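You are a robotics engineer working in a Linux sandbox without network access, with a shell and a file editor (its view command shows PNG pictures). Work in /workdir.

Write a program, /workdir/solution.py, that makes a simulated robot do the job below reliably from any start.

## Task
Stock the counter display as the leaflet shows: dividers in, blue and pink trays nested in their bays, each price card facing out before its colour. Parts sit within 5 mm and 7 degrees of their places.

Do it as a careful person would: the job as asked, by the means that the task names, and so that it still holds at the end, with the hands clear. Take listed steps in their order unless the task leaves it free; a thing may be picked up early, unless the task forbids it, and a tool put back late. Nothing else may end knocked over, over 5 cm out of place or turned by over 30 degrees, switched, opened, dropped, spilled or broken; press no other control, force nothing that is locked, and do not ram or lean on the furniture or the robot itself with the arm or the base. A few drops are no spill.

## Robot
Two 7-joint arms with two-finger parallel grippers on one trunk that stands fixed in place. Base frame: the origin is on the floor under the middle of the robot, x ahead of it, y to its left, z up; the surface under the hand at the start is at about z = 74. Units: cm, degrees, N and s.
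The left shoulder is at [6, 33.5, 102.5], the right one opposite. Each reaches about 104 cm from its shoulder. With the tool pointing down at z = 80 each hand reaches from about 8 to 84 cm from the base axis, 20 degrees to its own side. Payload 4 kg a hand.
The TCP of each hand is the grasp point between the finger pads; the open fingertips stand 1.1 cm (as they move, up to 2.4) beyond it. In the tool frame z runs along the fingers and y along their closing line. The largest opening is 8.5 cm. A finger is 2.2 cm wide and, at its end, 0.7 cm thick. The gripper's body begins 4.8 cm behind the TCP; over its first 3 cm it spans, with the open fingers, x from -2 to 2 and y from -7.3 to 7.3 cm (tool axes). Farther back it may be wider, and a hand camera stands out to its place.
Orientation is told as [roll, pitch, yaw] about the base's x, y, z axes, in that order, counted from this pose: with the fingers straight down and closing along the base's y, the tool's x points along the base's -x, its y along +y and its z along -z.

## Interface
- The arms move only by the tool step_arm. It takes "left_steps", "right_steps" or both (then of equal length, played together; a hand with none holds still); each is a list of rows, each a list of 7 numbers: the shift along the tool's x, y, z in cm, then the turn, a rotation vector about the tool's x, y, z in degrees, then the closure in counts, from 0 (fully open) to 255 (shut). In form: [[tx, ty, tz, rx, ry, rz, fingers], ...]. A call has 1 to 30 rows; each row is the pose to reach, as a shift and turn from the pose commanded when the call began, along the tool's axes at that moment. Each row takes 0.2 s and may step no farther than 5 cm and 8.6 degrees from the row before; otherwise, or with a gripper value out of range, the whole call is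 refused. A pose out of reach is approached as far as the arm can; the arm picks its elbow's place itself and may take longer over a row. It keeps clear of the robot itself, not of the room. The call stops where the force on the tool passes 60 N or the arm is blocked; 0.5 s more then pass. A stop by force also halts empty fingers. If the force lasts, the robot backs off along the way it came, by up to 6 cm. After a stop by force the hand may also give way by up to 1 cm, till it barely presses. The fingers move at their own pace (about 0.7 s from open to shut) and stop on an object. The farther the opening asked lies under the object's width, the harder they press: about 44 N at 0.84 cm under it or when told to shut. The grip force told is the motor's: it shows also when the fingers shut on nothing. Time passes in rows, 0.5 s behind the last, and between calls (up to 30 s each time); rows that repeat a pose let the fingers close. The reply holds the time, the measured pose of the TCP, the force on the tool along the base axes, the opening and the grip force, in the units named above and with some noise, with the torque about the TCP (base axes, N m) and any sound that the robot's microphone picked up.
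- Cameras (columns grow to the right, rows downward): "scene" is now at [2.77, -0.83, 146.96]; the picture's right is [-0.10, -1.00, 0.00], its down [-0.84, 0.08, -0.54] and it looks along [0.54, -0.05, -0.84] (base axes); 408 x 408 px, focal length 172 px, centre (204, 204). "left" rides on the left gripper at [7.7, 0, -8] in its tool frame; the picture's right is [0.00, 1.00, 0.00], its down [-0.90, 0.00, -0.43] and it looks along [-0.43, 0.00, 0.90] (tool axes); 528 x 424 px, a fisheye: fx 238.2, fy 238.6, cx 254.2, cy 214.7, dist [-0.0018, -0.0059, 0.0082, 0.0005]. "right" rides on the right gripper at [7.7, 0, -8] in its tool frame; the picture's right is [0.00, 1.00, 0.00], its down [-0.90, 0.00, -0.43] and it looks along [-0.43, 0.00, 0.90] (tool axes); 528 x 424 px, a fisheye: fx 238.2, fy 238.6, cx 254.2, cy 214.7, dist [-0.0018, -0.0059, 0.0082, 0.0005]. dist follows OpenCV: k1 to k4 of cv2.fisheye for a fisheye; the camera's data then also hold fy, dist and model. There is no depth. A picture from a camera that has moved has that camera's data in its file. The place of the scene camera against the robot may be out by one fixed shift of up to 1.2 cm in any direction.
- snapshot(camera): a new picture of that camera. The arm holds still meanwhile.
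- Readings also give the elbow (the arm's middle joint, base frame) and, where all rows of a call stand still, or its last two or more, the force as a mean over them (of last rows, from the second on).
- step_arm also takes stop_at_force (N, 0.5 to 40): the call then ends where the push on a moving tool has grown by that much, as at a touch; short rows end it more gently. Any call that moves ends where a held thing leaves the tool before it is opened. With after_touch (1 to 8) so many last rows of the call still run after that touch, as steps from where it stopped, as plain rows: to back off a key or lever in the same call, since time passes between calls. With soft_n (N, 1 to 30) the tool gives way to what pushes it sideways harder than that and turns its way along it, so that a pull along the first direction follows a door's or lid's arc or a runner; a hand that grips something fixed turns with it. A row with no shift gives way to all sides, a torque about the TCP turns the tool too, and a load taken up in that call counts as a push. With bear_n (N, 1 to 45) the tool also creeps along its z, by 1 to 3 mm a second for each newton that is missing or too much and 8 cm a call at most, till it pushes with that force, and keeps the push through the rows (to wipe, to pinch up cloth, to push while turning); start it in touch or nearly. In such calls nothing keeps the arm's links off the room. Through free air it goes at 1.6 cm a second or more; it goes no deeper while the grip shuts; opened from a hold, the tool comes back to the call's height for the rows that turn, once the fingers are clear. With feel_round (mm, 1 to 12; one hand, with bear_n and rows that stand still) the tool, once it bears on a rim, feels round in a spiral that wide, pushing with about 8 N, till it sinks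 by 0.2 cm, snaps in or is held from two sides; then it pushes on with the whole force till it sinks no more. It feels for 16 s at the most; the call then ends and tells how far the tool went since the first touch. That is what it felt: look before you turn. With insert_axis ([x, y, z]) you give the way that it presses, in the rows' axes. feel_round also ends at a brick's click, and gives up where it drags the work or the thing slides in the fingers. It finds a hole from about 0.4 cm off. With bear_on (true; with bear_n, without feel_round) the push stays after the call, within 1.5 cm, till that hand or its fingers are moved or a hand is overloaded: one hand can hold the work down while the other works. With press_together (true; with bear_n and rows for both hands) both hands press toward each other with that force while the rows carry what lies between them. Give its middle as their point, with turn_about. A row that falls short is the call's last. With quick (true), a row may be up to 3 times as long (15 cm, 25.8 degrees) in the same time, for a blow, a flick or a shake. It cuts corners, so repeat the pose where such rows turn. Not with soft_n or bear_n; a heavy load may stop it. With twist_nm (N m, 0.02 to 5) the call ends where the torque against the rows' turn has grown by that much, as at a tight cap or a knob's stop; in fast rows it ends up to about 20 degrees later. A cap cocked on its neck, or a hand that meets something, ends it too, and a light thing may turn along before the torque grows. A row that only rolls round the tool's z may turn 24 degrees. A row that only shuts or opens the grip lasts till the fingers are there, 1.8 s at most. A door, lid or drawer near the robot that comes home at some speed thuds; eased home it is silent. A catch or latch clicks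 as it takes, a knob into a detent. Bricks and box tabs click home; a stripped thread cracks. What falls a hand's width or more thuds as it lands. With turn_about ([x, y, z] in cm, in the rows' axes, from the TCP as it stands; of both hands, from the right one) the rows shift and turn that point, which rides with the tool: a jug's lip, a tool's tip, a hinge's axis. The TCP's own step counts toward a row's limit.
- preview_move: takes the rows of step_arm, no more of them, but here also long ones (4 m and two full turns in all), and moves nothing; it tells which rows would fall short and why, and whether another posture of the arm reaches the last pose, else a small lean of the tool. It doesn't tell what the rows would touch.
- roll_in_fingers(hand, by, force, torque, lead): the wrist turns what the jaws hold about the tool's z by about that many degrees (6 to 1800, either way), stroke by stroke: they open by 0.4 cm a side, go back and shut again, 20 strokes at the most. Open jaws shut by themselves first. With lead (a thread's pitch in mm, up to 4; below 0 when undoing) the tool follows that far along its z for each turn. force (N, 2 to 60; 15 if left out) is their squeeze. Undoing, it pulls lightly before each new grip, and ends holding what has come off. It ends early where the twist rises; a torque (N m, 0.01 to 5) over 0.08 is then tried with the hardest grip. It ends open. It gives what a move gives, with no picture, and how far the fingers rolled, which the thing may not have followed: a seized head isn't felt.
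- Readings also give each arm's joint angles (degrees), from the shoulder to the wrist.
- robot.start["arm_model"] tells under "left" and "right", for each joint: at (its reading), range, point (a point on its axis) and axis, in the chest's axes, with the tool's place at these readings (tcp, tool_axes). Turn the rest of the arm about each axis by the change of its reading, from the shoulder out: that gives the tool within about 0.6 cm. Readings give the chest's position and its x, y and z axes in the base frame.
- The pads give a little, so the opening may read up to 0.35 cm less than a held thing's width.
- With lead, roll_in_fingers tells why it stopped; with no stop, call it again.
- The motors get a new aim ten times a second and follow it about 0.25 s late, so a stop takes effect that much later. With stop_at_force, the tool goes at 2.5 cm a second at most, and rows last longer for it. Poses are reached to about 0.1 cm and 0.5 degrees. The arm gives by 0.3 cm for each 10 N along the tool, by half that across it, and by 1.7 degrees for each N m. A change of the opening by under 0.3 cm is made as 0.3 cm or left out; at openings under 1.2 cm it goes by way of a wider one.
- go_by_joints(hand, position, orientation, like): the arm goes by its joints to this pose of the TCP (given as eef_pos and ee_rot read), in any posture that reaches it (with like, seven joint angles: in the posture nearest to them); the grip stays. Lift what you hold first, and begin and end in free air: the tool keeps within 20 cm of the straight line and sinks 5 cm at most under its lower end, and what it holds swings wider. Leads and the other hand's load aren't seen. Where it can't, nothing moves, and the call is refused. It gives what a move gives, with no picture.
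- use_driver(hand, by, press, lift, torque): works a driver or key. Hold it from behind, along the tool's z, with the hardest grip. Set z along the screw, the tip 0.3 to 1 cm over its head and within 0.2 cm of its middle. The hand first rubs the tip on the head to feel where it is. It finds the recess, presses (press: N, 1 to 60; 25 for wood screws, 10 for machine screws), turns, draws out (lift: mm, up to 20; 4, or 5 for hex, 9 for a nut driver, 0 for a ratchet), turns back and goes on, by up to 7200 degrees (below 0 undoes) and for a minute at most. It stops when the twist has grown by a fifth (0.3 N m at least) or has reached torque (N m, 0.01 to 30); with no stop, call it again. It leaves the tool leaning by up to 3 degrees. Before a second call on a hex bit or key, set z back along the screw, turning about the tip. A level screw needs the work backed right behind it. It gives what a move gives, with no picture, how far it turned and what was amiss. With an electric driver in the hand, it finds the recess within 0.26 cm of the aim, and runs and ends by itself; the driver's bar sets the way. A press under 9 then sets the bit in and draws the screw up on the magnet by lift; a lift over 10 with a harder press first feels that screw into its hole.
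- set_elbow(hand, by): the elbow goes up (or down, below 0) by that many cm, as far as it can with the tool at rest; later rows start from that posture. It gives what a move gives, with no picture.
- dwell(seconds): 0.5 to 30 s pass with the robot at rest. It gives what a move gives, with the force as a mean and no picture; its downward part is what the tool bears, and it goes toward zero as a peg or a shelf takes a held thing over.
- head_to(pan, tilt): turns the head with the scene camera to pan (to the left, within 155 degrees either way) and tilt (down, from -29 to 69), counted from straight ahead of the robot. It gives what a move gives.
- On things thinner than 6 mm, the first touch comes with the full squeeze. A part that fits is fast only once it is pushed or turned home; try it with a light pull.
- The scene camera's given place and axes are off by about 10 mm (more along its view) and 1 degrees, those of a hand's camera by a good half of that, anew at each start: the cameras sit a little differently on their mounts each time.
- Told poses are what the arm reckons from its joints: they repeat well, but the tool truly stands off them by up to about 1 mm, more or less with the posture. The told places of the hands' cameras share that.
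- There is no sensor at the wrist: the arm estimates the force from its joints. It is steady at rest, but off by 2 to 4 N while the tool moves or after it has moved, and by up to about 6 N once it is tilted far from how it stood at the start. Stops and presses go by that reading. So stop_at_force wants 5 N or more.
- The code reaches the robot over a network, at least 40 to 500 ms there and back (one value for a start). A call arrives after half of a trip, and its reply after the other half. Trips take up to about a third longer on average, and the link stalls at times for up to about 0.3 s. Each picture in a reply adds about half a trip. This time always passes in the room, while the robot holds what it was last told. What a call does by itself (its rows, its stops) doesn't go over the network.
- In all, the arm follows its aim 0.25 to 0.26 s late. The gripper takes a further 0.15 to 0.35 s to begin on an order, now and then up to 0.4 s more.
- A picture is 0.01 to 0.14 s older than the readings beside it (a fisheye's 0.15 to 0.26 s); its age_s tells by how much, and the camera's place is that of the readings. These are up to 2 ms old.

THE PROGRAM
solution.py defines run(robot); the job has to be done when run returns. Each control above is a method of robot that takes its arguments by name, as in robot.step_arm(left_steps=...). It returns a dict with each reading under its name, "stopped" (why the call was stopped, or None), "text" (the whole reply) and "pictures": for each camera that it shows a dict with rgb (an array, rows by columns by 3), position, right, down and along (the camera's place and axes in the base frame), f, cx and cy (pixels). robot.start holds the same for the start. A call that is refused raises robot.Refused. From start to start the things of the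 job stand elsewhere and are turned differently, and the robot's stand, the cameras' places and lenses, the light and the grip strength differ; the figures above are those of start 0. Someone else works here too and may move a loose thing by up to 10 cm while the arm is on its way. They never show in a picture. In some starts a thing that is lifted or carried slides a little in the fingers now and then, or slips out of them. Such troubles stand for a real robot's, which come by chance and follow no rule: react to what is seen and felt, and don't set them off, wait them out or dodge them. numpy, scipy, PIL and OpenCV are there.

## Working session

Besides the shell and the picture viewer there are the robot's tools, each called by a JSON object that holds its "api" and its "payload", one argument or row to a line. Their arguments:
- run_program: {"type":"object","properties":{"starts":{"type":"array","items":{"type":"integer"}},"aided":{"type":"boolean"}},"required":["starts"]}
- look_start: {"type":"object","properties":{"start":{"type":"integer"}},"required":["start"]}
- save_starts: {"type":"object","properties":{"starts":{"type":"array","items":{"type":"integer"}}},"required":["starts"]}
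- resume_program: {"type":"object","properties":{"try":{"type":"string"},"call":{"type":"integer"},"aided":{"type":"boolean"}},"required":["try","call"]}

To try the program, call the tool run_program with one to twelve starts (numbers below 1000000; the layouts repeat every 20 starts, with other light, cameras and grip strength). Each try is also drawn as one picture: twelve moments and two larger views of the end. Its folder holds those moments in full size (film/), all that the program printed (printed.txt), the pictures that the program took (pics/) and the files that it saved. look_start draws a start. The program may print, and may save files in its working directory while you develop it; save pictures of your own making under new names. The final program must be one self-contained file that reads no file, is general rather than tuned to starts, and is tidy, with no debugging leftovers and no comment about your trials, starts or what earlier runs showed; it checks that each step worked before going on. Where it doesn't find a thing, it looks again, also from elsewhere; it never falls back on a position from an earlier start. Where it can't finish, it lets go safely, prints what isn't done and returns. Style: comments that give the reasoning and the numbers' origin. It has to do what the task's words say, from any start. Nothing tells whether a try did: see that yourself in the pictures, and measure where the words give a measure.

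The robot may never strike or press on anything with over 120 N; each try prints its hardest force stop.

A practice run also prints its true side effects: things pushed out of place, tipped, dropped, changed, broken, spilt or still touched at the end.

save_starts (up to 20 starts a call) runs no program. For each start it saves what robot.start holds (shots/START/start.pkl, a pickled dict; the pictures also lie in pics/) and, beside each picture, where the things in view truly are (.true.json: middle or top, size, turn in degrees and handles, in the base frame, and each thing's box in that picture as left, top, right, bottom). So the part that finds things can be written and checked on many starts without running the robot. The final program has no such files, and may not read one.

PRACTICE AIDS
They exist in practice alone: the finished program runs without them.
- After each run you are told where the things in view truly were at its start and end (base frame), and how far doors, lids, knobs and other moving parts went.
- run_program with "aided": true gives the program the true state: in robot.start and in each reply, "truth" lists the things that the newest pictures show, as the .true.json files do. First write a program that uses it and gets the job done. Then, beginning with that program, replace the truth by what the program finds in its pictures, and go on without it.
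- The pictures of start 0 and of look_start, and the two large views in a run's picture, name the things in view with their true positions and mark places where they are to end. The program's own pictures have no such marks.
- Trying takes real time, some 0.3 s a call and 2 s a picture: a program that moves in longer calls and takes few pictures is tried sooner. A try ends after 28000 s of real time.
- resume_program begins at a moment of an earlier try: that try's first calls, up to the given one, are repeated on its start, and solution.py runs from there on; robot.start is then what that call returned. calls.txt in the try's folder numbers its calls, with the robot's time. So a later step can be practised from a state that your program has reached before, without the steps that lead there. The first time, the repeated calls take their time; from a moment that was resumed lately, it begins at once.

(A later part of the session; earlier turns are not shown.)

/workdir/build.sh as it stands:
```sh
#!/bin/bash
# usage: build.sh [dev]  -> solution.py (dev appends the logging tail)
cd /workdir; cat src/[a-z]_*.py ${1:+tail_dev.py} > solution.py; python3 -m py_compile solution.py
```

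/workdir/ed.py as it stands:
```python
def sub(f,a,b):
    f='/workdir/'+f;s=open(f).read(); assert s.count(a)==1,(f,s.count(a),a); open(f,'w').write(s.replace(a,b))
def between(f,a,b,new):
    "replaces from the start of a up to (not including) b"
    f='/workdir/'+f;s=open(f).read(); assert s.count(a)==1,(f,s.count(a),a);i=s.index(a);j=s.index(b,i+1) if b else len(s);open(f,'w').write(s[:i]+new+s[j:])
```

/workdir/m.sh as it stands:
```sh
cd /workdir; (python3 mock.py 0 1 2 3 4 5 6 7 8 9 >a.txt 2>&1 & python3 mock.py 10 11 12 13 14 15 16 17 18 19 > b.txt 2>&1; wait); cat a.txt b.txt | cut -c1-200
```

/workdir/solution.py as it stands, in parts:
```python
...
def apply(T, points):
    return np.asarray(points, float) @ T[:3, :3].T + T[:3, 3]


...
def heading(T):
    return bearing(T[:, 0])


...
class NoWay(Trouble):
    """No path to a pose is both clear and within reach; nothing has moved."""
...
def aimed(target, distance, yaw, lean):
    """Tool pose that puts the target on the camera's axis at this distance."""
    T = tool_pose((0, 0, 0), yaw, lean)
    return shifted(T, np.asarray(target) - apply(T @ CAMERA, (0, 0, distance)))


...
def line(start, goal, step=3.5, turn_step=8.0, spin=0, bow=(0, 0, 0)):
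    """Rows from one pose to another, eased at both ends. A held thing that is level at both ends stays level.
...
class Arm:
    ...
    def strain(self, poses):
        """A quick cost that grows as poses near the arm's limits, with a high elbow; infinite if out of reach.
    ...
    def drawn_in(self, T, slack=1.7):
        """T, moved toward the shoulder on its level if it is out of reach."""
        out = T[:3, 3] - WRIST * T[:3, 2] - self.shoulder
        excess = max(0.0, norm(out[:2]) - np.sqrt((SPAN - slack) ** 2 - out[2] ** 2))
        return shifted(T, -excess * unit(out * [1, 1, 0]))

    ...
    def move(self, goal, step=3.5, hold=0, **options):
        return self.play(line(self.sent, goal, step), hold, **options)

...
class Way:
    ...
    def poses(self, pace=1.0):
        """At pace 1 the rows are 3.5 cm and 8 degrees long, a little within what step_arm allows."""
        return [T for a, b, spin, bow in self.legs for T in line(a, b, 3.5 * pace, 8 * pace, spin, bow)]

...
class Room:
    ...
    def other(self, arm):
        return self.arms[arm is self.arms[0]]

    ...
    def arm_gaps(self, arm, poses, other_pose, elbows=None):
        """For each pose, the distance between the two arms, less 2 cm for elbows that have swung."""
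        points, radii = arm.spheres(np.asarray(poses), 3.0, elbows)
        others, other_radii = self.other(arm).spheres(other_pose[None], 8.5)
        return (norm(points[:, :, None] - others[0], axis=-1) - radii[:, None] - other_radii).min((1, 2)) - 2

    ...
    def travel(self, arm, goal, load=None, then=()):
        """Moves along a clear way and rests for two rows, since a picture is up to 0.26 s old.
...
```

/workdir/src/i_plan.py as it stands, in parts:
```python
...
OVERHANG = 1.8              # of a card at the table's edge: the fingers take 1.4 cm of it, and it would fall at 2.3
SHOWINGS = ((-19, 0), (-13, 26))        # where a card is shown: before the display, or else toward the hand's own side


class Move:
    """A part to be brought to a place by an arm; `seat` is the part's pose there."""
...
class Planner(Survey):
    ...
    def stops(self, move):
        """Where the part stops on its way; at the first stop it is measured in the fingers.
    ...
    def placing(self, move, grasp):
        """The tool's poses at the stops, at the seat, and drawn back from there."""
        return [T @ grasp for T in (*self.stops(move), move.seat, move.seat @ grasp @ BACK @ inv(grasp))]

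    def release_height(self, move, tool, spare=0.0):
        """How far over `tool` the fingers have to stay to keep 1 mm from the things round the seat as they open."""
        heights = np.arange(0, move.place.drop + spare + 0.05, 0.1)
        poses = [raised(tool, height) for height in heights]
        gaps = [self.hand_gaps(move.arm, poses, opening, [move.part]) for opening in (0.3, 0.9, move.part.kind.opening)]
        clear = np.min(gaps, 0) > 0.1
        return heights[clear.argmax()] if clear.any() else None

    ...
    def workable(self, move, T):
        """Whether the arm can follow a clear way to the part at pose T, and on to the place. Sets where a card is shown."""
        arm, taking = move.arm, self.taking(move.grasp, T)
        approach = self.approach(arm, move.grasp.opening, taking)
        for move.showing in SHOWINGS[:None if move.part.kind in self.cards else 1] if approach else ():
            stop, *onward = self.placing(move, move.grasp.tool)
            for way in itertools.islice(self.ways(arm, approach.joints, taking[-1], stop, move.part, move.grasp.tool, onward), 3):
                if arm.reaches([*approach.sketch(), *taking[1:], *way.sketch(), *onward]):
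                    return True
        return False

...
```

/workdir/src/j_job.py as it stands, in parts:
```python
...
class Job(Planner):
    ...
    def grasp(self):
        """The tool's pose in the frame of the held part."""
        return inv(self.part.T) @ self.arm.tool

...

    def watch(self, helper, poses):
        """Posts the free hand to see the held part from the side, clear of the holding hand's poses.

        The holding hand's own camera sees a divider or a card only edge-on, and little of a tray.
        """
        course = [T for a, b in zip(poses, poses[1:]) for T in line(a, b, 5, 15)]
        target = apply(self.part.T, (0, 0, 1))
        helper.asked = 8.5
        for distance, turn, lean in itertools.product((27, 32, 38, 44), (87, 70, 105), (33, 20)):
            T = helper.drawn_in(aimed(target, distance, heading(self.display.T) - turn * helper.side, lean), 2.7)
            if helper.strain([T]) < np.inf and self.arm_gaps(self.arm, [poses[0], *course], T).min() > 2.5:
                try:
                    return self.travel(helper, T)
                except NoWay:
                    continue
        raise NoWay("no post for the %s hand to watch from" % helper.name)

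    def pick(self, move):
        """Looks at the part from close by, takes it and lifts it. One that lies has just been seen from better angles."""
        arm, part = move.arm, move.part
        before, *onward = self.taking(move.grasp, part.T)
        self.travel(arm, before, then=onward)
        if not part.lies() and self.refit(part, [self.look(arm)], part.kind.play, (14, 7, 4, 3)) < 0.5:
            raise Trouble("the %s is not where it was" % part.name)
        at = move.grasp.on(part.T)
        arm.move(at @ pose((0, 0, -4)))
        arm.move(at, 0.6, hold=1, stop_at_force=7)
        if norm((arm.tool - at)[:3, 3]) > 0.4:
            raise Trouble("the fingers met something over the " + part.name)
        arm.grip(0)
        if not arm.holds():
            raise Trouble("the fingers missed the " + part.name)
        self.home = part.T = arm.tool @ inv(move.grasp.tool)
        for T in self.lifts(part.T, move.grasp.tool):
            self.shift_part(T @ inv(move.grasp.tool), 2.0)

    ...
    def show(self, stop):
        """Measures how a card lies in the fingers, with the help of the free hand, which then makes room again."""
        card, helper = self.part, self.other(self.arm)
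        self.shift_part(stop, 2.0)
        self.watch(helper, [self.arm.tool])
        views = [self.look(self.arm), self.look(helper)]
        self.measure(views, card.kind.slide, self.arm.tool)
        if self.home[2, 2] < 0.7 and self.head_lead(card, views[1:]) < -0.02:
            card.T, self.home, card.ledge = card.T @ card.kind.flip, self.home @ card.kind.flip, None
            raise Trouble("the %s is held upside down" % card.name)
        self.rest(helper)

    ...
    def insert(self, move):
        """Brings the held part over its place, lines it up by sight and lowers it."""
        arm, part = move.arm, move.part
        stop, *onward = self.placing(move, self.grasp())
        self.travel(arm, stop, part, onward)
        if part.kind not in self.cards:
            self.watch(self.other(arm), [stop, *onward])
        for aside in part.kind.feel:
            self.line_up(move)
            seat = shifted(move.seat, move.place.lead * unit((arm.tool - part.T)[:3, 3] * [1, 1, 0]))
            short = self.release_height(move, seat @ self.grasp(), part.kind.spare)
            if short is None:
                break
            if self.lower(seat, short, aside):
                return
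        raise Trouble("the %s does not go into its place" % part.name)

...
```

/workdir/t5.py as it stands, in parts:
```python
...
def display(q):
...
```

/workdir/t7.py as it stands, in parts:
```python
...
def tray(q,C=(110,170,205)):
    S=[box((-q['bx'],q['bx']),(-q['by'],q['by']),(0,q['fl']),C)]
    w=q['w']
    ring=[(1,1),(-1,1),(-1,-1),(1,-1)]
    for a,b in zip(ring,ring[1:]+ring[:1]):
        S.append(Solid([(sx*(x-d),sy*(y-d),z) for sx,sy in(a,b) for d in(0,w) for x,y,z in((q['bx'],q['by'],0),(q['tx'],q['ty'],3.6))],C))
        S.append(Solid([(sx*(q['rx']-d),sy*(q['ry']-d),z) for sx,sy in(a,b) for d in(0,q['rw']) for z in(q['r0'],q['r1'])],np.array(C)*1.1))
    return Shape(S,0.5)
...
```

```bash
cd /workdir; cat > e1.py <<'EOF'
from ed import *
sub('src/i_plan.py','''SHOWINGS = ((-19, 0), (-13, 26))        # where a card is shown: before the display, or else toward the hand's own side
''','''SHOWINGS = ((-19, 0), (-13, 26))        # where a card is shown: before the display, or else toward the hand's own side
# Distance, turn and lean of the hand that watches, the best view first; the last ones look under a hand that leans its way.
POSTS = [*itertools.product((27, 32, 38, 44), (87, 70, 105), (33, 20)), *itertools.product((38, 44), (87, 70), (45,))]
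''')
sub('src/i_plan.py','''    def release_height(self''','''    def posts(self, arm, held, poses):
        """Poses from which the free hand sees a part held at pose `held` from the side, clear of the holding arm's poses.

        The holding hand's own camera sees a divider or a card only edge-on, and little of a tray.
        """
        helper, course = self.other(arm), [poses[0], *(T for a, b in zip(poses, poses[1:]) for T in line(a, b, 5, 15))]
        for distance, turn, lean in POSTS:
            T = helper.drawn_in(aimed(apply(held, (0, 0, 1)), distance, heading(self.display.T) - turn * helper.side, lean), 2.7)
            if helper.strain([T]) < np.inf and self.arm_gaps(arm, course, T).min() > 2.5:
                yield T

    def release_height(self''')
sub('src/i_plan.py','''        """Whether the arm can follow a clear way to the part at pose T, and on to the place. Sets where a card is shown."""
        arm, taking = move.arm, self.taking(move.grasp, T)
        approach = self.approach(arm, move.grasp.opening, taking)
        for move.showing in SHOWINGS[:None if move.part.kind in self.cards else 1] if approach else ():
            stop, *onward = self.placing(move, move.grasp.tool)
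''','''        """Whether the arm has a clear way to the part at pose T and on to the place, and can be watched there.

        Sets where a card is shown.
        """
        arm, taking, card = move.arm, self.taking(move.grasp, T), move.part.kind in self.cards
        approach = self.approach(arm, move.grasp.opening, taking)
        for move.showing in SHOWINGS[:None if card else 1] if approach else ():
            stop, *onward = poses = self.placing(move, move.grasp.tool)
            if move.place in self.places and not list(self.posts(arm, self.stops(move)[0], [stop] if card else poses)):
                continue
''')
between('src/j_job.py','    def watch(self, helper, poses):','    def pick(self','''    def watch(self, poses):
        """Posts the free hand where it sees the held part while the holding hand goes through these poses."""
        helper = self.other(self.arm)
        helper.asked = 8.5
        for T in self.posts(self.arm, self.part.T, poses):
            try:
                return self.travel(helper, T)
            except NoWay:
                continue
        raise NoWay("no post for the %s hand to watch from" % helper.name)

''')
sub('src/j_job.py','self.watch(helper, [self.arm.tool])','self.watch([self.arm.tool])')
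sub('src/j_job.py','self.watch(self.other(arm), [stop, *onward])','self.watch([stop, *onward])')
EOF
python3 e1.py; grep -n "watch" tail_dev.py src/*.py; ./build.sh dev; awk 'length>130' solution.py | head; cat src/h_survey.py
```

```text
src/i_plan.py:10:# Distance, turn and lean of the hand that watches, the best view first; the last ones look under a hand that leans its way.
src/i_plan.py:124:        """Whether the arm has a clear way to the part at pose T and on to the place, and can be watched there.
src/j_job.py:55:    def watch(self, poses):
src/j_job.py:64:        raise NoWay("no post for the %s hand to watch from" % helper.name)
src/j_job.py:98:        self.watch([self.arm.tool])
src/j_job.py:142:            self.watch([stop, *onward])
    if isinstance(x, (list, tuple)): return "[%d]" % len(x) if len(x) > 5 or any(isinstance(v, View) for v in x) else "(" + ", ".join(map(_fmt, x)) + ")"
            if "left_joint angles" in r: _state["trace"].append((_state["calls"], n, {k: v for k, v in r.items() if k.startswith(("left_", "right_"))}))
            elif r["stopped"] or odd: log("!!", (r["stopped"] or "")[:90], odd, "" if "as much as was asked" in (r["stopped"] or "") else r["text"].replace("\n", " | "))
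    t = min(T, key=lambda t: norm(c - t["centre"])); return "true-est %s yaw %s tilt %s" % (np.array(t["centre"]) - c, t["yaw"], t["tilt"])
_wrap(Survey, "calibrate", lambda s, r, *a: (log("calibrate", r, _fmt(s.display), [six(x.mount) for x in s.arms]), _pickle.dump((s.display.T, {x.name: x.mount for x in s.arms}), open("cal.pkl", "wb"))))
_wrap(Job, "choose", lambda s, r, *a: log("choose", _fmt((r.part, r.arm, r.part.kind.grasps.index(r.grasp), r.place, r.cost)) if isinstance(r, Move) else "stroke " + _fmt((r.part, r.arm, r.course[1], r.course[2])) + " yaw %.0f -> %.0f" % (yaw_and_tilt(r.course[1])[0], yaw_and_tilt(r.course[2])[0])))
_wrap(Job, "locate", lambda s, r, p, v: log("located" if p in s.bodies else "NOT located", p.name, p.middle(), "up", p.T[2, :3], _true(p)))
        _state.setdefault("states", {})[_state["calls"]] = dict(action=name, place=s.places.index(place), table=s.table, mounts=[a.mount for a in s.arms], asked=[a.asked for a in s.arms], arm=s.arm and s.arm.name, home=s.home,
            bodies=[(b.name, b.T, getattr(b, "place", None) and s.places.index(b.place) + 1, b is s.part, b in s.lost) for b in s.bodies + s.lost])
_wrap(Job, "shift_part", lambda s, r, goal, *a, **k: log("shift", r, "off", six(inv(goal) @ s.part.T), "z %.2f" % (s.part.T[2, 3] - s.table), "open", s.arm.opening, "j", s.arm.joints.round()))


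# ---------------------------------------------------------------- looking at the table

STEADY = [0.04] * 3 + [0.05] * 3        # scatter of a hand camera's pose from one posture to the next
OVERVIEWS = [((30, 16, 90), (55, 42, 35), (62, 30, 160), (32, 45, 180)),        # x, y and yaw for the left hand
             ((45, 10, 200), (68, 18, 120), (45, 55, 90), (28, 32, 40))]
BLOCK_PLAY = (0.8, 0.8, 0.03, 0.05, 0.05, 5)
TUMBLE_PLAY = (1, 0.5, 0.5, 12, 4, 4)       # pictures tell least about a slide along, and a roll about, the long axis
DOUBTFUL, FOUND, SURE = 0.35, 0.65, 0.85        # shares of a part's edges that pictures confirm; true fits mostly reach 0.8


def steady(views):
    return [Free(STEADY, [view]) for view in views]


class Survey(Room):
    """Finds the things and keeps track of them."""

    def __init__(self, robot):
        super().__init__(robot)
        self.places = leaflet_steps()
        self.kinds = list(dict.fromkeys(place.kind for place in self.places))
        self.cards = [kind for kind in self.kinds if isinstance(kind, Card)]
        self.display, self.lost = None, []

    def parts(self, kind=None):
        return [body for body in self.bodies if isinstance(body, Part) and kind in (None, body.kind)]

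    def loose(self, kind=None):
        return [part for part in self.parts(kind) if not part.place]

    def fallen(self, part):
        """Whether a part is tilted (by over 14 degrees) or rests on something."""
        return part.T[2, 2] < 0.97 or abs(part.T[2, 3] - self.table - part.kind.stands) > 0.6

    def missing(self, kind):
        return sum(place.kind is kind for place in self.places) - len(self.parts(kind))

    def look(self, arm):
        view = arm.look()
        view.hiding = [each.gripper() for each in self.arms]
        return view

    def look_from(self, arm, poses):
        """Pictures from those of the poses that the arm has a clear way to."""
        views = []
        for T in poses:
            try:
                self.travel(arm, arm.drawn_in(T, 2.7))
                views.append(self.look(arm))
            except NoWay:
                continue
        return views

    def aside(self, arm):
        """Where an idle hand leaves the display and most of the table to the other one."""
        middle = self.display.T[1, 3] if self.display else 0.0
        return tool_pose((30, arm.side * max(44, 45 + arm.side * middle), HIGH), 120 * arm.side)

    def rest(self, arm):
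        if norm(six(inv(self.aside(arm)) @ arm.tool)) > 2:
            try:
                self.travel(arm, self.aside(arm))
            except NoWay:
                arm.unwind()
                self.travel(arm, self.aside(arm))

    def rest_both(self):
        """From their resting places the arms have the most ways open."""
        for arm in self.arms:
            self.rest(arm)

    def overview(self, stops):
        views = []
        for arm in self.arms:
            arm.asked = 8.5
            if arm.flipped():
                arm.unwind()
            views += self.look_from(arm, [tool_pose((x, y * arm.side, HIGH), yaw * arm.side) for x, y, yaw in stops])
        return views

    def nearer(self, point):
        """The hand that is nearer to a point; the other one makes room."""
        arm = min(self.arms, key=lambda each: norm(point - each.shoulder))
        self.rest(self.other(arm))
        return arm

    def close_ups(self, point, distance=30, turns=(-75, 75, 180), lean=0):
        """Pictures of a spot from several sides."""
        arm = self.nearer(point)
        arm.asked = 8.5
        outward = bearing(point - arm.shoulder)
        return self.look_from(arm, [aimed(point, distance, outward + turn, lean) for turn in turns])

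    def calibrate(self, views):
        """Finds the display's pose and the true mounts of both hand cameras (up to 1.6 cm off) in one fit.

        Returns for each hand the share of the display's edges that a typical view of it confirms.
        """
        mounts = [Free((0.5, 0.5, 0.9, 0.6, 0.6, 0.6), [view for view in views if view.arm is arm]) for arm in self.arms]
        for arm, mount in zip(self.arms, mounts):
            mount.value = six(arm.mount)
        stand = Free((1.5, 1.5, 0.1, 0.01, 0.01, 4), [self.display])
        stand.value[2] = self.display.T[2, 3] - self.table
        fit(views, [self.display], [], [*mounts, stand, *steady(views)], (20, 8, 3))
        shares = [np.median([agreement([view], self.display, []) for view in mount.things] or 0) for mount in mounts]
        for arm, mount in zip(self.arms, mounts):
            arm.mount = pose(mount.value[:3], mount.value[3:])
        for view in views:
            view.T = view.told @ view.arm.mount
        return shares

    def find_display(self):
        """Finds the display from above, then pictures it from all sides for the calibration. Returns all views."""
        views = []
        for stops in OVERVIEWS:
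            views += self.overview(stops)
            for _, T in candidates(views, [("grey", DECK, 9.8, 14.5)], self.table, range(-88, 89, 4))[:1]:
                self.display = Body(DISPLAY, T, "display")
            if self.display and max(self.calibrate(views)) > 0.5:
                break
        else:
            raise Trouble("the display was not found")
        self.top = Body(TOP, self.display.T @ flat(-29, 70, 0), "table")        # roughly; it is fitted later
        self.bodies = [self.display, self.top, Body(STAND, np.eye(4), "stand")]
        # Turning about the fingers shows the camera's offset across them, a leaning view the offset along them.
        for yaws in ((290, 200, 110, 20), (245, 155, 65), (270, 180, 90, 0)):
            x, y, z = self.display.T[:3, 3]
            for arm in self.arms:
                views += self.look_from(arm, [aimed((x - 3, y, z + 3), 34, 270 * arm.side, 33),
                                              *(tool_pose((x - 2, y, z + 18), yaw * arm.side) for yaw in yaws)])
                self.rest(arm)
            if min(self.calibrate(views)) > 0.75:
                self.table = self.display.T[2, 3]
                return views
        raise Trouble("the cameras could not be calibrated")

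    def find_fixtures(self, views):
        """Finds the table's edges, and the leaflet and the carton, which only have to be kept clear of."""
        self.top.T[2, 3] = self.table
        fit(views, [self.top], self.bodies, [Free((2, 2, 0.01, 0.01, 0.01, 1), [self.top])], (20, 8, 3))
        behind, yaws = ((self.display.T[0, 3] + 12, TABLE_AREA[0][1]), TABLE_AREA[1]), range(-20, 21, 2)
        for _, T in candidates(views, [("any", 0.3, 4, 21)], self.table, yaws, behind, ((0, 1), (0, -1), (-1, 0)))[:1]:
            leaflet = Body(LEAFLET, T, "leaflet")
            fit(views, [leaflet], self.bodies, [Free((1, 1, 0.01, 0.01, 0.01, 3), [leaflet])], (8, 4))
            self.bodies.append(leaflet)
        top = [("any", 0.3, 7, 9.5), ("wood", 11, 7, 9.5)]
        for _, T in candidates(views, top, self.table, yaws[::2], behind, ((0, 1), (-1, 0)))[:1]:
            self.bodies.append(Body(CARTON, T, "carton"))

    def refit(self, body, views, play, reaches=(8, 4, 3)):
        """Fits one body to the views. Returns the share of its edges that they confirm."""
        fit(views, [body], self.bodies, [Free(play, [body]), *steady(views)], reaches)
        for view in views:
            view.T = view.told @ view.arm.mount
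        return agreement(views, body, self.bodies)

    def spots(self, views, patches, yaws, near=None):
        """Likely poses for a thing, on the whole table or near a pose, and over 1.5 cm from what is known."""
        x, y = (self.display.T if near is None else near)[:2, 3]
        area = ((x - 31, x + 31), (y - 66, y + 66)) if near is None else ((x - 8, x + 8), (y - 8, y + 8))
        found = candidates(views, patches, self.table, yaws, area)
        return (T for _, T in found if self.gaps(apply(T, [[(0, 0, 1)]]), 1.5, [self.top])[0] > 0)

    def tinted(self, card, views, side, height):
        """How much of its tint a card shows across this height on its face (side -1) or its back; 0.15 if that is unseen."""
        points = apply(card.T, [(0.1 * side, y, height + z) for y in (-2, -1, 0, 1, 2) for z in (-0.35, 0, 0.35)])
        facing = [view for view in views if side * unit(view.T[:3, 3] - points[7]) @ card.T[:3, 0] > 0.1]
        return tint_map(facing, card.kind.tint, points[None]).mean() if facing else 0.15

    def faces_out(self, card, views):
        """Whether the card is the right way round: its back has its tint all over, its face only at the top."""
        return self.tinted(card, views, -1, 2.35) < self.tinted(card, views, 1, 2.35)

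    def head_lead(self, card, views):
        """Positive if the card's face shows its coloured band at the top, negative if at the bottom, 0 if it is unseen."""
        return self.tinted(card, views, -1, 3.95) - self.tinted(card, views, -1, 0.65)

    def sunk(self, part):
        """How deep a part reaches into the table or the display's deck; the deck's outer 5 mm are left out."""
        points = apply(inv(self.display.T) @ part.T, part.shape.outline)
        return max(0.0, (DECK * (abs(points[:, :2]) < (9.1, 14.0)).all(1) - points[:, 2]).max())

    def confirm(self, part, views, play, reaches=(8, 4, 3)):
        """Like refit, but halves the share if the fit has ended on another part (nested trays are 0.6 cm apart) or
        has sunk in, which would hide the edges that do not agree."""
        share = self.refit(part, views, play, reaches)
        gaps = [abs(other.middle() - part.middle()) for other in self.parts(part.kind) if other is not part]
        return share / 2 if any((gap < (1.5, 1.5, 0.35)).all() for gap in gaps) or self.sunk(part) > 0.4 else share

    def find(self, kind, views, guesses):
        """Adds parts of this kind at those guesses that the views confirm; a doubtful one gets a closer look."""
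        for T in itertools.islice(guesses, 8):
            part, nearest = Part(kind, T), sorted(views, key=lambda view: norm((view.T - T)[:3, 3]))[:8]
            share = self.confirm(part, nearest, kind.play)
            if isinstance(kind, Card) and not self.faces_out(part, nearest):
                part.T = part.T @ flat(0, 0, 0, 180)
                share = self.confirm(part, nearest, kind.play)
            if DOUBTFUL < share < FOUND:
                share = self.confirm(part, self.close_ups(part.middle(), 27, (-50, 50, 130)), kind.play) + 0.1
            if share > FOUND:
                self.bodies.append(part)
            if not self.missing(kind):
                return

    def find_cards(self, views):
        """The cards are too small to be found from high up, so their wooden block is sought and pictured closely."""
        self.bodies = [body for body in self.bodies if body.shape is not BLOCK]
        wood, yaws = [("wood", 2, 3.8, 3.8)], range(-45, 45, 6)
        for spot in itertools.islice(self.spots(views, wood, yaws), 3):
            close = self.close_ups(apply(spot, (0, 0, 3)), 25)
            blocks = [Body(BLOCK, T @ flat(0, 0, 0, turn), "block")
                      for T in itertools.islice(self.spots(close, wood, yaws, spot), 1) for turn in (-6, 6, 84, 96)]
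            shares = [self.refit(block, close, BLOCK_PLAY, (12, 6, 3)) for block in blocks]
            if max(shares, default=0) > DOUBTFUL:
                block = blocks[np.argmax(shares)]
                self.bodies.append(block)
                for T in (block.T @ flat(x, 0, Card.stands) for x in (-2.5, 2.5)):
                    band = apply(T, [[(0, y, z) for y in (-2, -1, 0, 1, 2) for z in (3.6, 4.0, 4.4)]])
                    for kind in self.cards:
                        if self.missing(kind) and tint_map(close, kind.tint, band).mean() > 0.04:
                            self.find(kind, close, [T])
                return

    def find_all(self, views):
        """Looks for every part that is not known, and again from other places if some are still missing."""
        for stops in (None, *OVERVIEWS[::-1]):
            if stops and any(self.missing(kind) for kind in self.kinds):
                views = self.overview(stops)
            for kind in self.kinds:
                if kind not in self.cards and self.missing(kind):
                    self.find(kind, views, self.spots(views, kind.patches, kind.yaws))
            if any(self.missing(kind) for kind in self.cards):
                self.find_cards(views)

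    def hone(self, part, views, T):
        """Fits a part in any attitude, from pose T and, while in doubt, from round the best fit. Returns the share.

        Narrow and wide searches take turns, since a wide one can also stray from a good guess.
        """
        share, middle = 0.0, part.shape.middle
        for tries, guess in enumerate([*np.zeros((2, 6)), *RANDOM.normal(size=(10, 6)) * TUMBLE_PLAY]):
            part.T = T @ pose(middle + guess[:3], guess[3:]) @ pose(-middle)
            part.T = raised(part.T, self.sunk(part))
            found = self.confirm(part, views, TUMBLE_PLAY, (12, 6, 3) if tries % 2 else (5, 5, 4, 3))
            if found > share:
                share, T = found, part.T
            if share > SURE or (share < DOUBTFUL and tries > 2):
                break
        part.T = T
        return share

    def still_there(self, part, views):
        """Whether the views confirm a part, which is refitted if so. A fallen one has near misses, so it must fit well."""
        last = part.T
        if self.fallen(part):
            found = self.hone(part, views, last) > SURE
        else:
            found = self.confirm(part, views, part.kind.play, (12, 6, 3)) > FOUND
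        part.T = part.T if found else last
        return found

    def locate(self, part, views):
        """Adds a part that has come to rest in any attitude near its last pose, if the best of several fits finds it."""
        last, fits = part.T, []
        for by_colour in (True, False, True, True):
            guess = tumbled(views, part.shape, self.bodies, np.array([*last[:2, 3], self.table])) if by_colour else last
            fits.append((self.hone(part, views, guess), part.T))
            fits.append((self.hone(part, views, part.T @ part.kind.flip), part.T))
            if max(share for share, _ in fits) > SURE:
                break
        share, part.T = max(fits, key=lambda entry: entry[0])
        if share > DOUBTFUL:
            views = [*self.close_ups(part.middle(), 25, (-50, 50, 130)), *views]
            share = self.hone(part, views, part.T)
        if share < FOUND:
            part.T = last
            return
        if part.kind in self.cards:
            if not self.faces_out(part, views):
                part.T = part.T @ flat(0, 0, 0, 180)
            # A card that lies face down is taken to have toppled about its lower edge; that is checked once it is held.
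            if self.head_lead(part, views) + 0.02 * part.T[:3, 1] @ last[:3, 1] < 0:
                part.T = part.T @ part.kind.flip
            self.refit(part, views, TUMBLE_PLAY)
        self.bodies.append(part)

    def review(self, point):
        """Looks a spot over. What is no longer there is sought nearby in any attitude, then upright on the whole table."""
        point = np.array([*point[:2], self.table + 3])
        views = self.close_ups(point, 30, RANDOM.uniform(-20, 20) + np.array([-75, 75, 180]))
        near = [body for body in self.bodies if norm(body.middle() - point) < 18]
        for part in self.loose():
            if part in near and not self.still_there(part, views):
                self.bodies.remove(part)
                self.lost.append(part)
        if any(body.shape is BLOCK and self.refit(body, views, BLOCK_PLAY) < DOUBTFUL for body in near):
            self.find_cards(views)
        for part in self.lost * min(len(self.lost), 2):     # one that lies against another fits better once that is known
            if self.missing(part.kind) and part not in self.bodies:
                self.locate(part, views)
        self.find_all(views)
        self.lost = [part for part in self.lost if self.missing(part.kind) and part not in self.bodies]
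        self.rest_both()
```

```bash
cd /workdir; python3 - <<'EOF'
from ed import *
sub('src/i_plan.py','''            if move.place in self.places and not list(self.posts(arm, self.stops(move)[0], [stop] if card else poses)):
''','''            posts = self.posts(arm, self.stops(move)[0], [stop] if card else poses)
            if move.place in self.places and next(posts, None) is None:
''')
EOF
./build.sh dev; time bash m.sh; python3 mkexp.py 034_start439 322 '[]' 2
```

```text
0 r0 r0 l0 l21 r16 r2 r2 r14 l22 r0 r7 r1 | rows 2355 calls 208 elbows 6 cpu 12
1 r0 r25 l25 l7 l7 l7 r13 r0 l21 r2 r0 r0 | rows 2428 calls 213 elbows 8 cpu 11
2 r25 l25 l10 r0 r14 l7 r0 r0 l13 l7 r0 r0 | rows 2467 calls 213 elbows 5 cpu 13
3 r0 l25 l25 l7 l21 r0 l21 r16 r18 r35 r0 r0 | rows 2502 calls 213 elbows 6 cpu 11
4 r0 r0 l25 l21 l21 r14 l7 r2 l21 l11 r0 r0 | rows 2594 calls 221 elbows 9 cpu 12
5 r0 l0 l0 r0 l7 l9 l21 l7 l3 r0 r0 r0 | rows 2430 calls 220 elbows 11 cpu 12
6 r0 l0 l35 l9 r0 r18 r0 l9 l14 r49 r0 r0 | rows 2508 calls 214 elbows 7 cpu 11
7 r25 l25 l25 l21 l21 r0 l8 r14 r35 r35 r0 r0 | rows 2551 calls 220 elbows 6 cpu 12
8 r0 l0 l35 l21 r14 l21 l21 r2 l16 r35 r0 r0 | rows 2463 calls 218 elbows 9 cpu 13
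9 r0 r0 l10 l23 l21 l7 l8 r14 l15 r2 r0 r0 | rows 2467 calls 215 elbows 10 cpu 12
10 r0 r0 l0 r0 l7 l21 r2 r0 l21 l7 r0 r0 | rows 2508 calls 218 elbows 8 cpu 13
11 r0 r0 l0 l7 r16 r0 l7 l7 l21 r13 r0 r0 | rows 2526 calls 222 elbows 8 cpu 12
12 r0 r0 r0 l21 l7 l7 l8 r16 l25 r27 r0 r0 | rows 2397 calls 214 elbows 8 cpu 11
13 r0 r0 l10 r14 l21 l21 r16 r0 l25 l7 r0 r0 | rows 2471 calls 216 elbows 10 cpu 12
14 r0 r35 l25 r0 l7 l9 l7 r14 l7 r4 r0 r0 | rows 2426 calls 212 elbows 9 cpu 12
15 r0 r0 l0 l7 l21 r0 r16 r14 l7 r0 r0 r0 | rows 2537 calls 219 elbows 9 cpu 13
16 r0 r0 r27 l7 r16 l7 r16 r0 l21 r13 r0 r0 | rows 2422 calls 216 elbows 11 cpu 11
17 r0 r0 r25 r0 l21 l21 l7 r0 l7 l7 r0 r0 | rows 2357 calls 213 elbows 6 cpu 11
18 r0 r0 r35 l21 l7 l9 l14 r2 r2 r13 r0 r0 | rows 2476 calls 215 elbows 10 cpu 11
19 r0 r0 l0 l7 l21 r14 l8 l7 l42 r2 r0 r0 | rows 2499 calls 216 elbows 8 cpu 13
real	2m2.374s
user	3m58.315s
sys	0m0.533s
```

{"api": "resume_program", "payload": {
  "try": "034_start439",
  "call": 322
}}

```text
start 439: the program ran to its end; ended at 764 s after 73 calls; force stops 0; side effects: none; picture: runs/035_start439/film.png
truly, at the start (base frame, cm): shelf divider middle [23.2, -21.1, 76.5], turned 91.0 degrees; shelf divider middle [27.6, -8.2, 76.5], turned -85.0 degrees; shelf divider middle [33.7, -8.9, 76.5], turned -80.0 degrees; snack tray middle [53.3, 13.2, 75.9], turned 168.0 degrees; snack tray middle [31.1, -61.9, 75.9], turned -32.0 degrees; snack tray middle [31.3, 36.0, 75.9], turned 58.0 degrees; snack tray middle [54.8, -36.8, 75.9], turned -100.0 degrees; snack tray middle [32.3, 16.6, 75.9], turned -174.0 degrees; snack tray middle [35.9, -40.5, 75.9], turned -93.0 degrees; snack tray middle [54.2, 36.6, 75.9], turned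 -76.0 degrees; price card middle [53.4, -53.3, 77.1], turned -77.0 degrees; price card middle [48.5, -54.5, 77.1], turned -77.0 degrees; counter display middle [47.7, -12.0, 79.0], turned -90.0 degrees; leaflet middle [74.7, -4.4, 87.3], turned -82.0 degrees; ticket block middle [50.9, -53.9, 75.0], turned -77.0 degrees
truly, at the end (base frame, cm): shelf divider middle [48.0, 0.8, 78.7], turned 0.0 degrees; shelf divider middle [48.0, -12.0, 78.7], turned 0.0 degrees; shelf divider middle [48.0, -24.7, 78.7], turned 0.0 degrees; snack tray middle [48.0, -5.6, 79.2], turned -90.0 degrees; snack tray middle [48.0, -5.5, 78.7], turned 90.0 degrees; snack tray middle [48.0, -5.6, 78.1], turned -90.0 degrees; snack tray middle [48.1, -5.6, 79.8], turned -90.0 degrees; snack tray middle [48.0, -18.4, 78.1], turned 90.0 degrees; snack tray middle [48.0, -18.5, 79.2], turned 90.0 degrees; snack tray middle [48.0, -18.4, 78.7], turned -90.0 degrees; price card middle [53.4, -53.3, 77.1], turned -77.0 degrees; price card middle [48.5, -54.5, 77.1], turned -77.0 degrees; ticket block middle [50.9, -53.9, 75.0], turned -77.0 degrees
filled 10
```

```bash
cd /workdir; cut -c1-190 runs/035_start439/log.txt
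```

```text
326   632        preview left hand would fall short: row 2 (row 2: the arm would meet the other arm; short by 6.6 cm and 3.0 degrees; no clear posture reac
327   632        preview left hand would fall short: row 3, 4 (row 3: the arm would meet the other arm; short by 6.7 cm and 3.0 degrees; no clear posture r
328   632        preview left hand would fall short: row 2, 3 (row 2: the arm would meet the other arm; short by 6.3 cm and 3.0 degrees; no clear posture r
329   632        preview left hand would fall short: row 3, 4, 5 (row 3: the arm would meet the other arm; short by 0.9 cm and 0.0 degrees; no clear postur
330   632        preview left hand would fall short: row 3 (row 3: the arm would meet the other arm; short by 4.0 cm and 1.0 degrees; no clear posture reac
331   632        preview left hand would fall short: row 4, 5 (row 4: the arm would meet the other arm; short by 5.7 cm and 1.0 degrees; no clear posture r
331   632    not workable left [ 35.86 -40.46] 22
335   638  choose (pink tray[ 35.86 -40.46  73.92   0.1    0.37 177.18], right, 42, place[ 0.  -6.4  3.4], 8.63)
339   649    refit pink tray[ 35.8  -40.51  73.96   0.1    0.17 177.27] 1 share 0.99 
343   658    shift True off [-0.    0.01 -0.05  0.5   0.   -0.  ] z 6.95 open 0.39 j [ -20.   34.   34.  115.  -40.   66. -104.]
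350   676    shift True off [-0.09 -0.03 -0.04  0.1   0.21  0.06] z 10.26 open 0.39 j [ 39.  41.  -4.  86.  24.  75. -53.]
352   676    held: [ 0.05  0.02  0.19  1.84  0.15 -0.06] D [-0.01 -0.05  0.02 -0.02] share 0.84/0.79 fits 1  
353   680    shift True off [ 0.01  0.01 -0.05  0.14  0.01  0.2 ] z 9.07 open 0.39 j [ 39.  44.  -3.  82.  25.  76. -52.]
355   680    held: [-0.05  0.05  0.19 -0.4  -0.03  0.16] D [-0.04  0.06 -0.    0.01] share 0.81/0.73 fits 1  
355   680    short 2.1
356   682    shift True off [ 0.    0.01 -0.   -0.26 -0.05  0.03] z 8.72 open 0.39 j [ 39.  45.  -3.  80.  24.  77. -52.]
357   687    shift True off [ 0.02 -0.04  0.03 -0.26 -0.05  0.03] z 5.45 open 0.39 j [ 39.  48.  -3.  81.  25.  73. -53.]
361   691      seated: [-0.1  -0.2  -0.02  0.1  -0.16  0.15] D [-0.03 -0.1   0.04  0.05] share 0.94/0.84 fits 1  est [-0.08 -6.5   3.34]
361   691    filled [0.15 0.22]
365   699  choose (blue tray[ 54.8  -36.73  73.96  -0.33   0.49 170.41], left, 21, place[0.  6.4 4. ], 8.06)
369   711    refit blue tray[ 54.69 -36.79  74.01  -0.53   0.26 170.28] 1 share 0.98 
373   719    shift True off [ 0.03 -0.04 -0.07  0.   -0.2   0.  ] z 6.93 open 0.39 j [69. 71.  2. 26. 24. 69. 25.]
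379   733    shift True off [-0.03  0.03 -0.05  0.1  -0.01  0.02] z 10.90 open 0.39 j [ 75.  29.  12. 108.  34.  36.  -1.]
381   733    held: [-0.11 -0.02  0.05 -2.29 -0.18  0.28] D [ 0.04  0.09 -0.06 -0.05] share 0.78/0.76 fits 1  
382   736    shift True off [ 0.01  0.02 -0.04  0.11 -0.09 -0.  ] z 9.66 open 0.39 j [ 75.  32.  15. 108.  37.  32.  -4.]
384   736    held: [-0.02 -0.01  0.07  0.15  0.03 -0.03] D [ 0.02  0.02 -0.01 -0.01] share 0.95/0.73 fits 1  
384   736    short 1.4000000000000001
385   739    shift True off [-0.01  0.01 -0.01  0.05  0.06  0.02] z 9.28 open 0.39 j [ 76.  32.  15. 108.  38.  32.  -5.]
386   745    shift True off [-0.06 -0.03 -0.01  0.15  0.06  0.02] z 5.28 open 0.39 j [ 77.  37.  18. 110.  40.  26. -10.]
390   749      seated: [-0.12 -0.12  0.06 -0.91  0.28  0.39] D [ 0.06  0.04 -0.    0.02] share 0.94/0.85 fits 1  est [0.06 6.48 4.06]
390   749    filled [0.1  1.02]
390   749  free_hand
395   764  cpu 8.747524605
```

```bash
cd /workdir; cat src/b_vision.py
```

```text
# ---------------------------------------------------------------- models and their fit to pictures

# Colours of level faces in the pictures, averaged over different lights.
TINTS = {"table": (98, 82, 70), "grey": (152, 150, 145), "blue": (116, 160, 177), "pink": (202, 138, 150),
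         "green": (70, 110, 82), "wood": (135, 105, 76)}
UNKNOWN = (np.nan,) * 3      # colour of solids that only hide things


class Solid:
    """A convex, evenly coloured piece of a model."""

    def __init__(self, corners, colour):
        self.corners, self.colour = np.array(corners, float), np.array(colour, float)
        planes = ConvexHull(self.corners).equations
        self.planes = planes[np.unique(planes.round(5) + 0.0, axis=0, return_index=True)[1]]
        self.centre = self.corners.mean(0)
        self.radius = norm(self.corners - self.centre, axis=1).max()

    def edges(self):
        on = abs(self.corners @ self.planes[:, :3].T + self.planes[:, 3]) < 1e-4
        return [self.corners[[i, j]] for i, j in itertools.combinations(range(len(on)), 2) if (on[i] & on[j]).sum() > 1]


def box(xs, ys, zs, colour):
    return Solid(list(itertools.product(xs, ys, zs)), colour)


def edge_samples(solids, spacing):
    """Points spaced along the solids' edges, and the edges' directions there."""
    samples = {}
    for a, b in (edge for solid in solids for edge in solid.edges()):
        count = int(norm(b - a) / spacing + 0.5)
        for k in range(count):
            point = a + (b - a) * (k + 0.5) / count
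            samples[tuple(point.round(2))] = (point, unit(b - a))
    return np.array(list(samples.values())).transpose(1, 0, 2)


class Shape:
    """Solids for matching with pictures, coarser hulls for keeping clear of things, and paint that only gives colour."""

    def __init__(self, solids, spacing, hulls=None, paint=()):
        self.solids, self.hulls = [*solids, *paint], hulls or solids
        self.points, self.tangents = edge_samples(solids, spacing)
        self.outline = np.vstack([edge_samples(self.hulls, 2.0)[0], *(hull.corners for hull in self.hulls)])
        self.middle = (self.outline.min(0) + self.outline.max(0)) / 2


class Body:
    """A shape at a pose."""
    count = itertools.count(1)

    def __init__(self, shape, T, name=""):
        self.shape, self.T, self.name, self.number = shape, T, name, next(Body.count)

    def middle(self):
        return apply(self.T, self.shape.middle)

    def miss(self, goal):
        """How far it is from a pose: cm at its middle, and degrees."""
        return norm(self.middle() - apply(goal, self.shape.middle)), norm(six(inv(goal) @ self.T)[3:])


def cast(bodies, origin, rays):
    """Distance to the first solid along each ray, its colour there and a number for that face (0 for the table).

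    Upright faces get about 60 % of the light.
    """
    depth, face = np.full(len(rays), np.inf), np.zeros(len(rays), int)
    colour = np.full((len(rays), 3), TINTS["table"], float)
    for body in bodies:
        start, local = apply(inv(body.T), origin), rays @ body.T[:3, :3]
        for number, solid in enumerate(body.shape.solids):
            to = solid.centre - start
            ahead = local @ to
            near = np.flatnonzero((to @ to - ahead ** 2 < solid.radius ** 2) & (ahead > -solid.radius))
            if not len(near):
                continue
            slope = local[near] @ solid.planes[:, :3].T + 1e-12
            t = -(solid.planes[:, :3] @ start + solid.planes[:, 3]) / slope
            entering = np.where(slope < 0, t, -np.inf)
            enter = entering.max(1)
            hit = (enter < np.where(slope > 0, t, np.inf).min(1)) & (enter > 0) & (enter < depth[near])
            up, plane = solid.planes[:, :3] @ body.T[2, :3], entering[hit].argmax(1)
            depth[near[hit]], face[near[hit]] = enter[hit], (body.number * 100 + number) * 100 + plane
            colour[near[hit]] = np.outer(0.6 + 0.4 * up[plane], solid.colour)
    return depth, colour, face


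class View:
    """A picture with its camera. `hiding` holds the bodies of the robot that are in its way."""

    def __init__(self, picture, arm=None):
        self.rgb = picture["rgb"].astype(np.float32)
        self.focal = np.array([picture["f"], picture.get("fy", picture["f"])])
        self.centre = np.array([picture["cx"], picture["cy"]])
        self.lens = picture.get("dist")
        self.told = pose(picture["position"])
        axes = np.array([picture["right"], picture["down"], picture["along"]]).T
        self.told[:3, :3] = Rotation.from_matrix(axes).as_matrix()
        self.arm, self.hiding, self.tints, self.light = arm, [], None, {}
        self.T = self.told @ arm.mount if arm else self.told

    def bent(self, angle):
        return angle * np.polyval([*self.lens[::-1], 1], angle ** 2)

    def project(self, points):
        p = apply(inv(self.T), points)
        off = norm(p[..., :2], axis=-1, keepdims=True) + 1e-12
        angle = np.minimum(np.arctan2(off, p[..., 2:]), 1.4)
        return self.centre + self.focal * p[..., :2] / off * (np.tan(angle) if self.lens is None else self.bent(angle))

    def rays(self, pixels):
        p = (pixels - self.centre) / self.focal
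        off = norm(p, axis=-1, keepdims=True) + 1e-12
        angle = np.arctan(off) if self.lens is None else off * off / self.bent(off)
        return np.concatenate([np.sin(angle) * p / off, np.cos(angle)], -1) @ self.T[:3, :3].T

    def shows(self, pixels, margin=3):
        """Which pixels lie in the picture; a fisheye's image circle is 250 px in radius."""
        inside = ((pixels > margin) & (pixels < np.array(self.rgb.shape[1::-1]) - 1 - margin)).all(-1)
        return inside if self.lens is None else inside & (norm(pixels - self.centre, axis=-1) < 246 - margin)

    def grid(self, step):
        return np.stack(np.meshgrid(*(np.arange(0, n, step) + (step - 1) / 2 for n in self.rgb.shape[1::-1])), -1)

    def learn_light(self, bodies, scene, margin=0.0):
        """Notes how bright the larger faces round the bodies are: upright ones vary by a factor of two with the lamps.

        Only pixels that lie `margin` px inside a face count, since the models may still be that far off.
        """
        outline = self.project(np.vstack([apply(body.T, body.shape.outline) for body in bodies]))
        low, high = np.clip([outline.min(0) - 15, outline.max(0) + 15], [0, 0], self.rgb.shape[1::-1])
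        step = max(3.0, np.sqrt(np.prod(high - low) / 4000))
        pixels = np.stack(np.meshgrid(*(np.arange(a, b + 1, step) for a, b in zip(low, high))), -1)
        _, colour, face = cast([*scene, *self.hiding], self.T[:3, 3], self.rays(pixels.reshape(-1, 2)))
        face, size = face.reshape(pixels.shape[:2]), 1 + 2 * round(max(margin, 0) / step)
        ratio = sample(self.rgb, pixels).sum(-1) / colour.sum(1).reshape(face.shape)
        usable = self.shows(pixels) & np.isfinite(ratio)
        inner = usable & (minimum_filter(face, size) == maximum_filter(face, size))
        self.light = {number: np.clip(np.median(ratio[inner & (face == number)]) / np.median(ratio[usable]), 0.5, 1.6)
                      for number, count in zip(*np.unique(face[inner], return_counts=True)) if count > 5}

    def colours(self, scene, pixels):
        """The colours that the models predict at these pixels."""
        _, colour, face = cast(scene, self.T[:3, 3], self.rays(pixels.reshape(-1, 2)))
        numbers, which = np.unique(face, return_inverse=True)
        light = np.array([self.light.get(number, 1.0) for number in numbers])[which]
        return (colour * light[:, None]).reshape(*pixels.shape[:-1], 3)


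def sample(image, pixels):
    pixels = pixels.astype(np.float32)
    return cv2.remap(image, pixels[..., 0], pixels[..., 1], cv2.INTER_LINEAR, borderMode=cv2.BORDER_REPLICATE)


class Matches:
    """For each edge point of a body that a view should show: how well the picture fits at each shift across the edge.

    The colours across the edge are predicted by casting rays at the models, so close parallel edges (a plate is
    3 px thick) are matched as one pattern. Slopes of colour are compared, which makes the light's level irrelevant.
    """

    def __init__(self, view, body, scene, reach):
        self.view, self.body = view, body
        scene, eye = [body, *(other for other in scene if other is not body), *view.hiding], view.T[:3, 3]
        points, tangents = apply(body.T, body.shape.points), body.shape.tangents @ body.T[:3, :3].T
        pixels = view.project(points)
        along = (view.project(points + 0.01 * tangents) - pixels) / 0.01
        distance = norm(points - eye, axis=1)
        keep = view.shows(pixels, 6) & (norm(along, axis=1) * distance > 0.3 * view.focal[0])
        keep[keep] = cast(scene, eye, unit(points[keep] - eye))[0] > distance[keep] - 0.05
        self.index = np.flatnonzero(keep)
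        points, pixels, along = points[keep], pixels[keep], unit(along[keep])
        across = along[:, ::-1] * [1, -1]

        pitch = 0.5 if reach <= 5 else 1.0                          # px between the samples of a profile
        offsets = (np.arange(-11, 11) + 0.5) * pitch
        model = view.colours(scene, pixels[:, None] + offsets[:, None] * across[:, None])
        keep = norm(np.diff(model, axis=1)[:, 10], axis=1) > 12     # an edge needs contrast, and known colours
        keep &= np.isfinite(model).all((1, 2))
        self.index, self.points = self.index[keep], points[keep]
        pixels, along, across, model = pixels[keep], along[keep], across[keep], model[keep]

        extra = int(reach / pitch)
        self.shifts = np.arange(-extra, extra + 1) * pitch
        self.score = np.zeros((len(pixels), len(self.shifts)))
        self.gradient = np.stack([((view.project(self.points + 0.01 * axis) - pixels) * across).sum(1) / 0.01
                                  for axis in np.eye(3)], 1)        # px across the edge for each cm
        if not len(pixels):
            return
        offsets = (np.arange(-11 - extra, 11 + extra) + 0.5) * pitch
        line = pixels[:, None] + offsets[:, None] * across[:, None]
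        seen = np.mean([sample(view.rgb, line + k * along[:, None]) for k in (-2, -1, 0, 1, 2)], axis=0)
        seen = gaussian_filter1d(np.diff(seen, axis=1), 1.0 if pitch < 1 else 1.5, axis=1)
        model = gaussian_filter1d(np.diff(model, axis=1), 2.0, axis=1, mode="constant")
        window = np.exp(-0.5 * (np.arange(-10, 11) / 4.5) ** 2)
        seen = sliding_window_view(seen, 21, axis=1)
        model_power = np.einsum("nwc,w->n", model ** 2, window)[:, None]
        seen_power = np.einsum("nscw,w->ns", seen ** 2, window)
        floor = 0.02 * model_power + 4.0                            # keeps grain and faint texture from scoring
        self.score = np.einsum("nscw,nwc,w->ns", seen, model, window) / np.sqrt(model_power * (seen_power + floor))

    def nearest(self, expected, spread):
        """Shift and score of the best peak near the expected shifts."""
        left, middle, right = self.score[:, :-2], self.score[:, 1:-1], self.score[:, 2:]
        peak = (middle >= left) & (middle > right) & (middle > 0.5)
        shifts = self.shifts[1:-1] + (self.shifts[1] - self.shifts[0]) * np.where(
            peak, 0.5 * (right - left) / (2 * middle - left - right + 1e-9), 0)
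        merit = peak * middle * np.exp(-0.5 * ((shifts - expected[:, None]) / spread) ** 2)
        best = np.arange(len(merit)), merit.argmax(1)
        return shifts[best], (peak * middle)[best]

    def agreeing(self):
        """Which of the edge points the picture shows where the model has them."""
        shift, score = self.nearest(np.zeros(len(self.score)), 1.5)
        return (abs(shift) < 1.2) & (score > 0.55)


class Free:
    """Six unknowns of a fit: bodies or views shift and turn together by them, in one frame or each in its own.

    sigma (3 x cm, 3 x degrees) says how far that is likely to be.
    """

    def __init__(self, sigma, things, frame=None):
        self.sigma, self.things = np.array(sigma, float), things
        self.frames = [thing.T if frame is None else frame for thing in things]
        self.value = np.zeros(6)

    def slopes(self, matches):
        for thing, frame in zip(self.things, self.frames):
            if thing is matches.view or thing is matches.body:
                lever = np.cross(matches.points - frame[:3, 3], matches.gradient)
                slopes = np.hstack([matches.gradient @ frame[:3, :3], np.radians(lever @ frame[:3, :3])])
                return slopes if thing is matches.body else -slopes
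        return np.zeros((len(matches.points), 6))

    def step(self, by):
        self.value = self.value + by
        for thing, frame in zip(self.things, self.frames):
            thing.T = frame @ pose(by[:3], by[3:]) @ inv(frame) @ thing.T


SPREAD = 2 * qmc.Halton(6, scramble=False).random(25)[1:] - 1       # evenly spread guesses for six unknowns
RANDOM = np.random.default_rng(0)


def evolve(merit, crowd, rounds):
    """Differential evolution: improves a crowd of guesses (rows of numbers) and returns it, the best first."""
    merits, count = merit(crowd), len(crowd)
    for _ in range(rounds):
        leaders = crowd[RANDOM.choice(np.argsort(-merits)[:count // 5], count)]
        first, second = crowd[RANDOM.integers(count, size=(2, count))]
        trials = crowd + RANDOM.uniform(0.2, 0.9, (count, 1)) * (leaders - crowd + first - second)
        gains = merit(trials) - merits
        crowd, merits = np.where(gains[:, None] > 0, trials, crowd), merits + gains.clip(0)
    return crowd[np.argsort(-merits)]


def best_overall(matches, J, sigma, so_far):
    """The change of the unknowns that suits the most edge points, sought over their whole range.

    Going only to the nearest edges would catch on the wrong one of several parallel edges.
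    """
    change, shifts, thin = np.zeros(len(sigma)), matches[0].shifts, 1 + len(J) // 1500
    scores, J = np.vstack([m.score for m in matches])[::thin].clip(0) ** 3, J[::thin]
    loose = norm(J * sigma, axis=0) > 0.5 * np.sqrt(len(J))         # the others move the edges by under half a pixel
    if not loose.any():
        return change
    crowd, slopes = 1.3 * RANDOM.normal(size=(25 * loose.sum(), loose.sum())), (J * sigma)[:, loose].T
    for blur in (2.5, 1.5, 0.8):
        profiles = np.pad(gaussian_filter1d(scores, blur, axis=1) * np.hypot(blur, 1), ((0, 0), (1, 1)))

        def merit(guesses):
            at = np.clip(guesses @ slopes - shifts[0] + 1.5, 0, len(shifts) + 1).astype(int)
            return profiles[np.arange(len(J)), at].mean(1) - 0.003 * ((guesses + (so_far / sigma)[loose]) ** 2).sum(1)

        crowd = evolve(merit, crowd, 20)
    change[loose] = crowd[0] * sigma[loose]
    return change


def fit(views, bodies, scene, unknowns, reaches=(10, 4, 3)):
    """Moves the unknowns till the bodies' edges lie on those in the pictures; each round searches `reach` px."""
    sigma = np.concatenate([free.sigma for free in unknowns])
    scene = [*bodies, *(body for body in scene if body not in bodies)]
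    for reach in reaches if views else ():
        for view in views:
            view.learn_light(bodies[:1], scene, 0.4 * (reach - 4))
        matches = [Matches(view, body, scene, reach) for view in views for body in bodies]
        slopes = [np.hstack([free.slopes(m) for free in unknowns]) for m in matches]
        J, so_far = np.vstack(slopes), np.concatenate([free.value for free in unknowns])
        change = best_overall(matches, J, sigma, so_far) if reach > 5 else np.zeros(len(sigma))
        for spread in np.geomspace(min(reach, 4), min(reach, 4) / 4, 6):
            shift, score = np.hstack([m.nearest(s @ change, spread) for m, s in zip(matches, slopes)])
            weight = 2.0 * score ** 4 / (1 + (2 * (shift - J @ change) / spread) ** 2) ** 2 / max(1.0, spread) ** 2
            normal = J.T @ (weight[:, None] * J) + np.diag(sigma ** -2)
            change = np.linalg.solve(normal, J.T @ (weight * shift) - so_far / sigma ** 2)
        for free, by in zip(unknowns, change.reshape(-1, 6)):
            free.step(by)


def agreement(views, body, scene):
    """The share of the body's visible edge points that the pictures confirm."""
    found = [point for view in views for point in Matches(view, body, scene, 3).agreeing()]
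    return sum(found) / max(len(found), 8)
```

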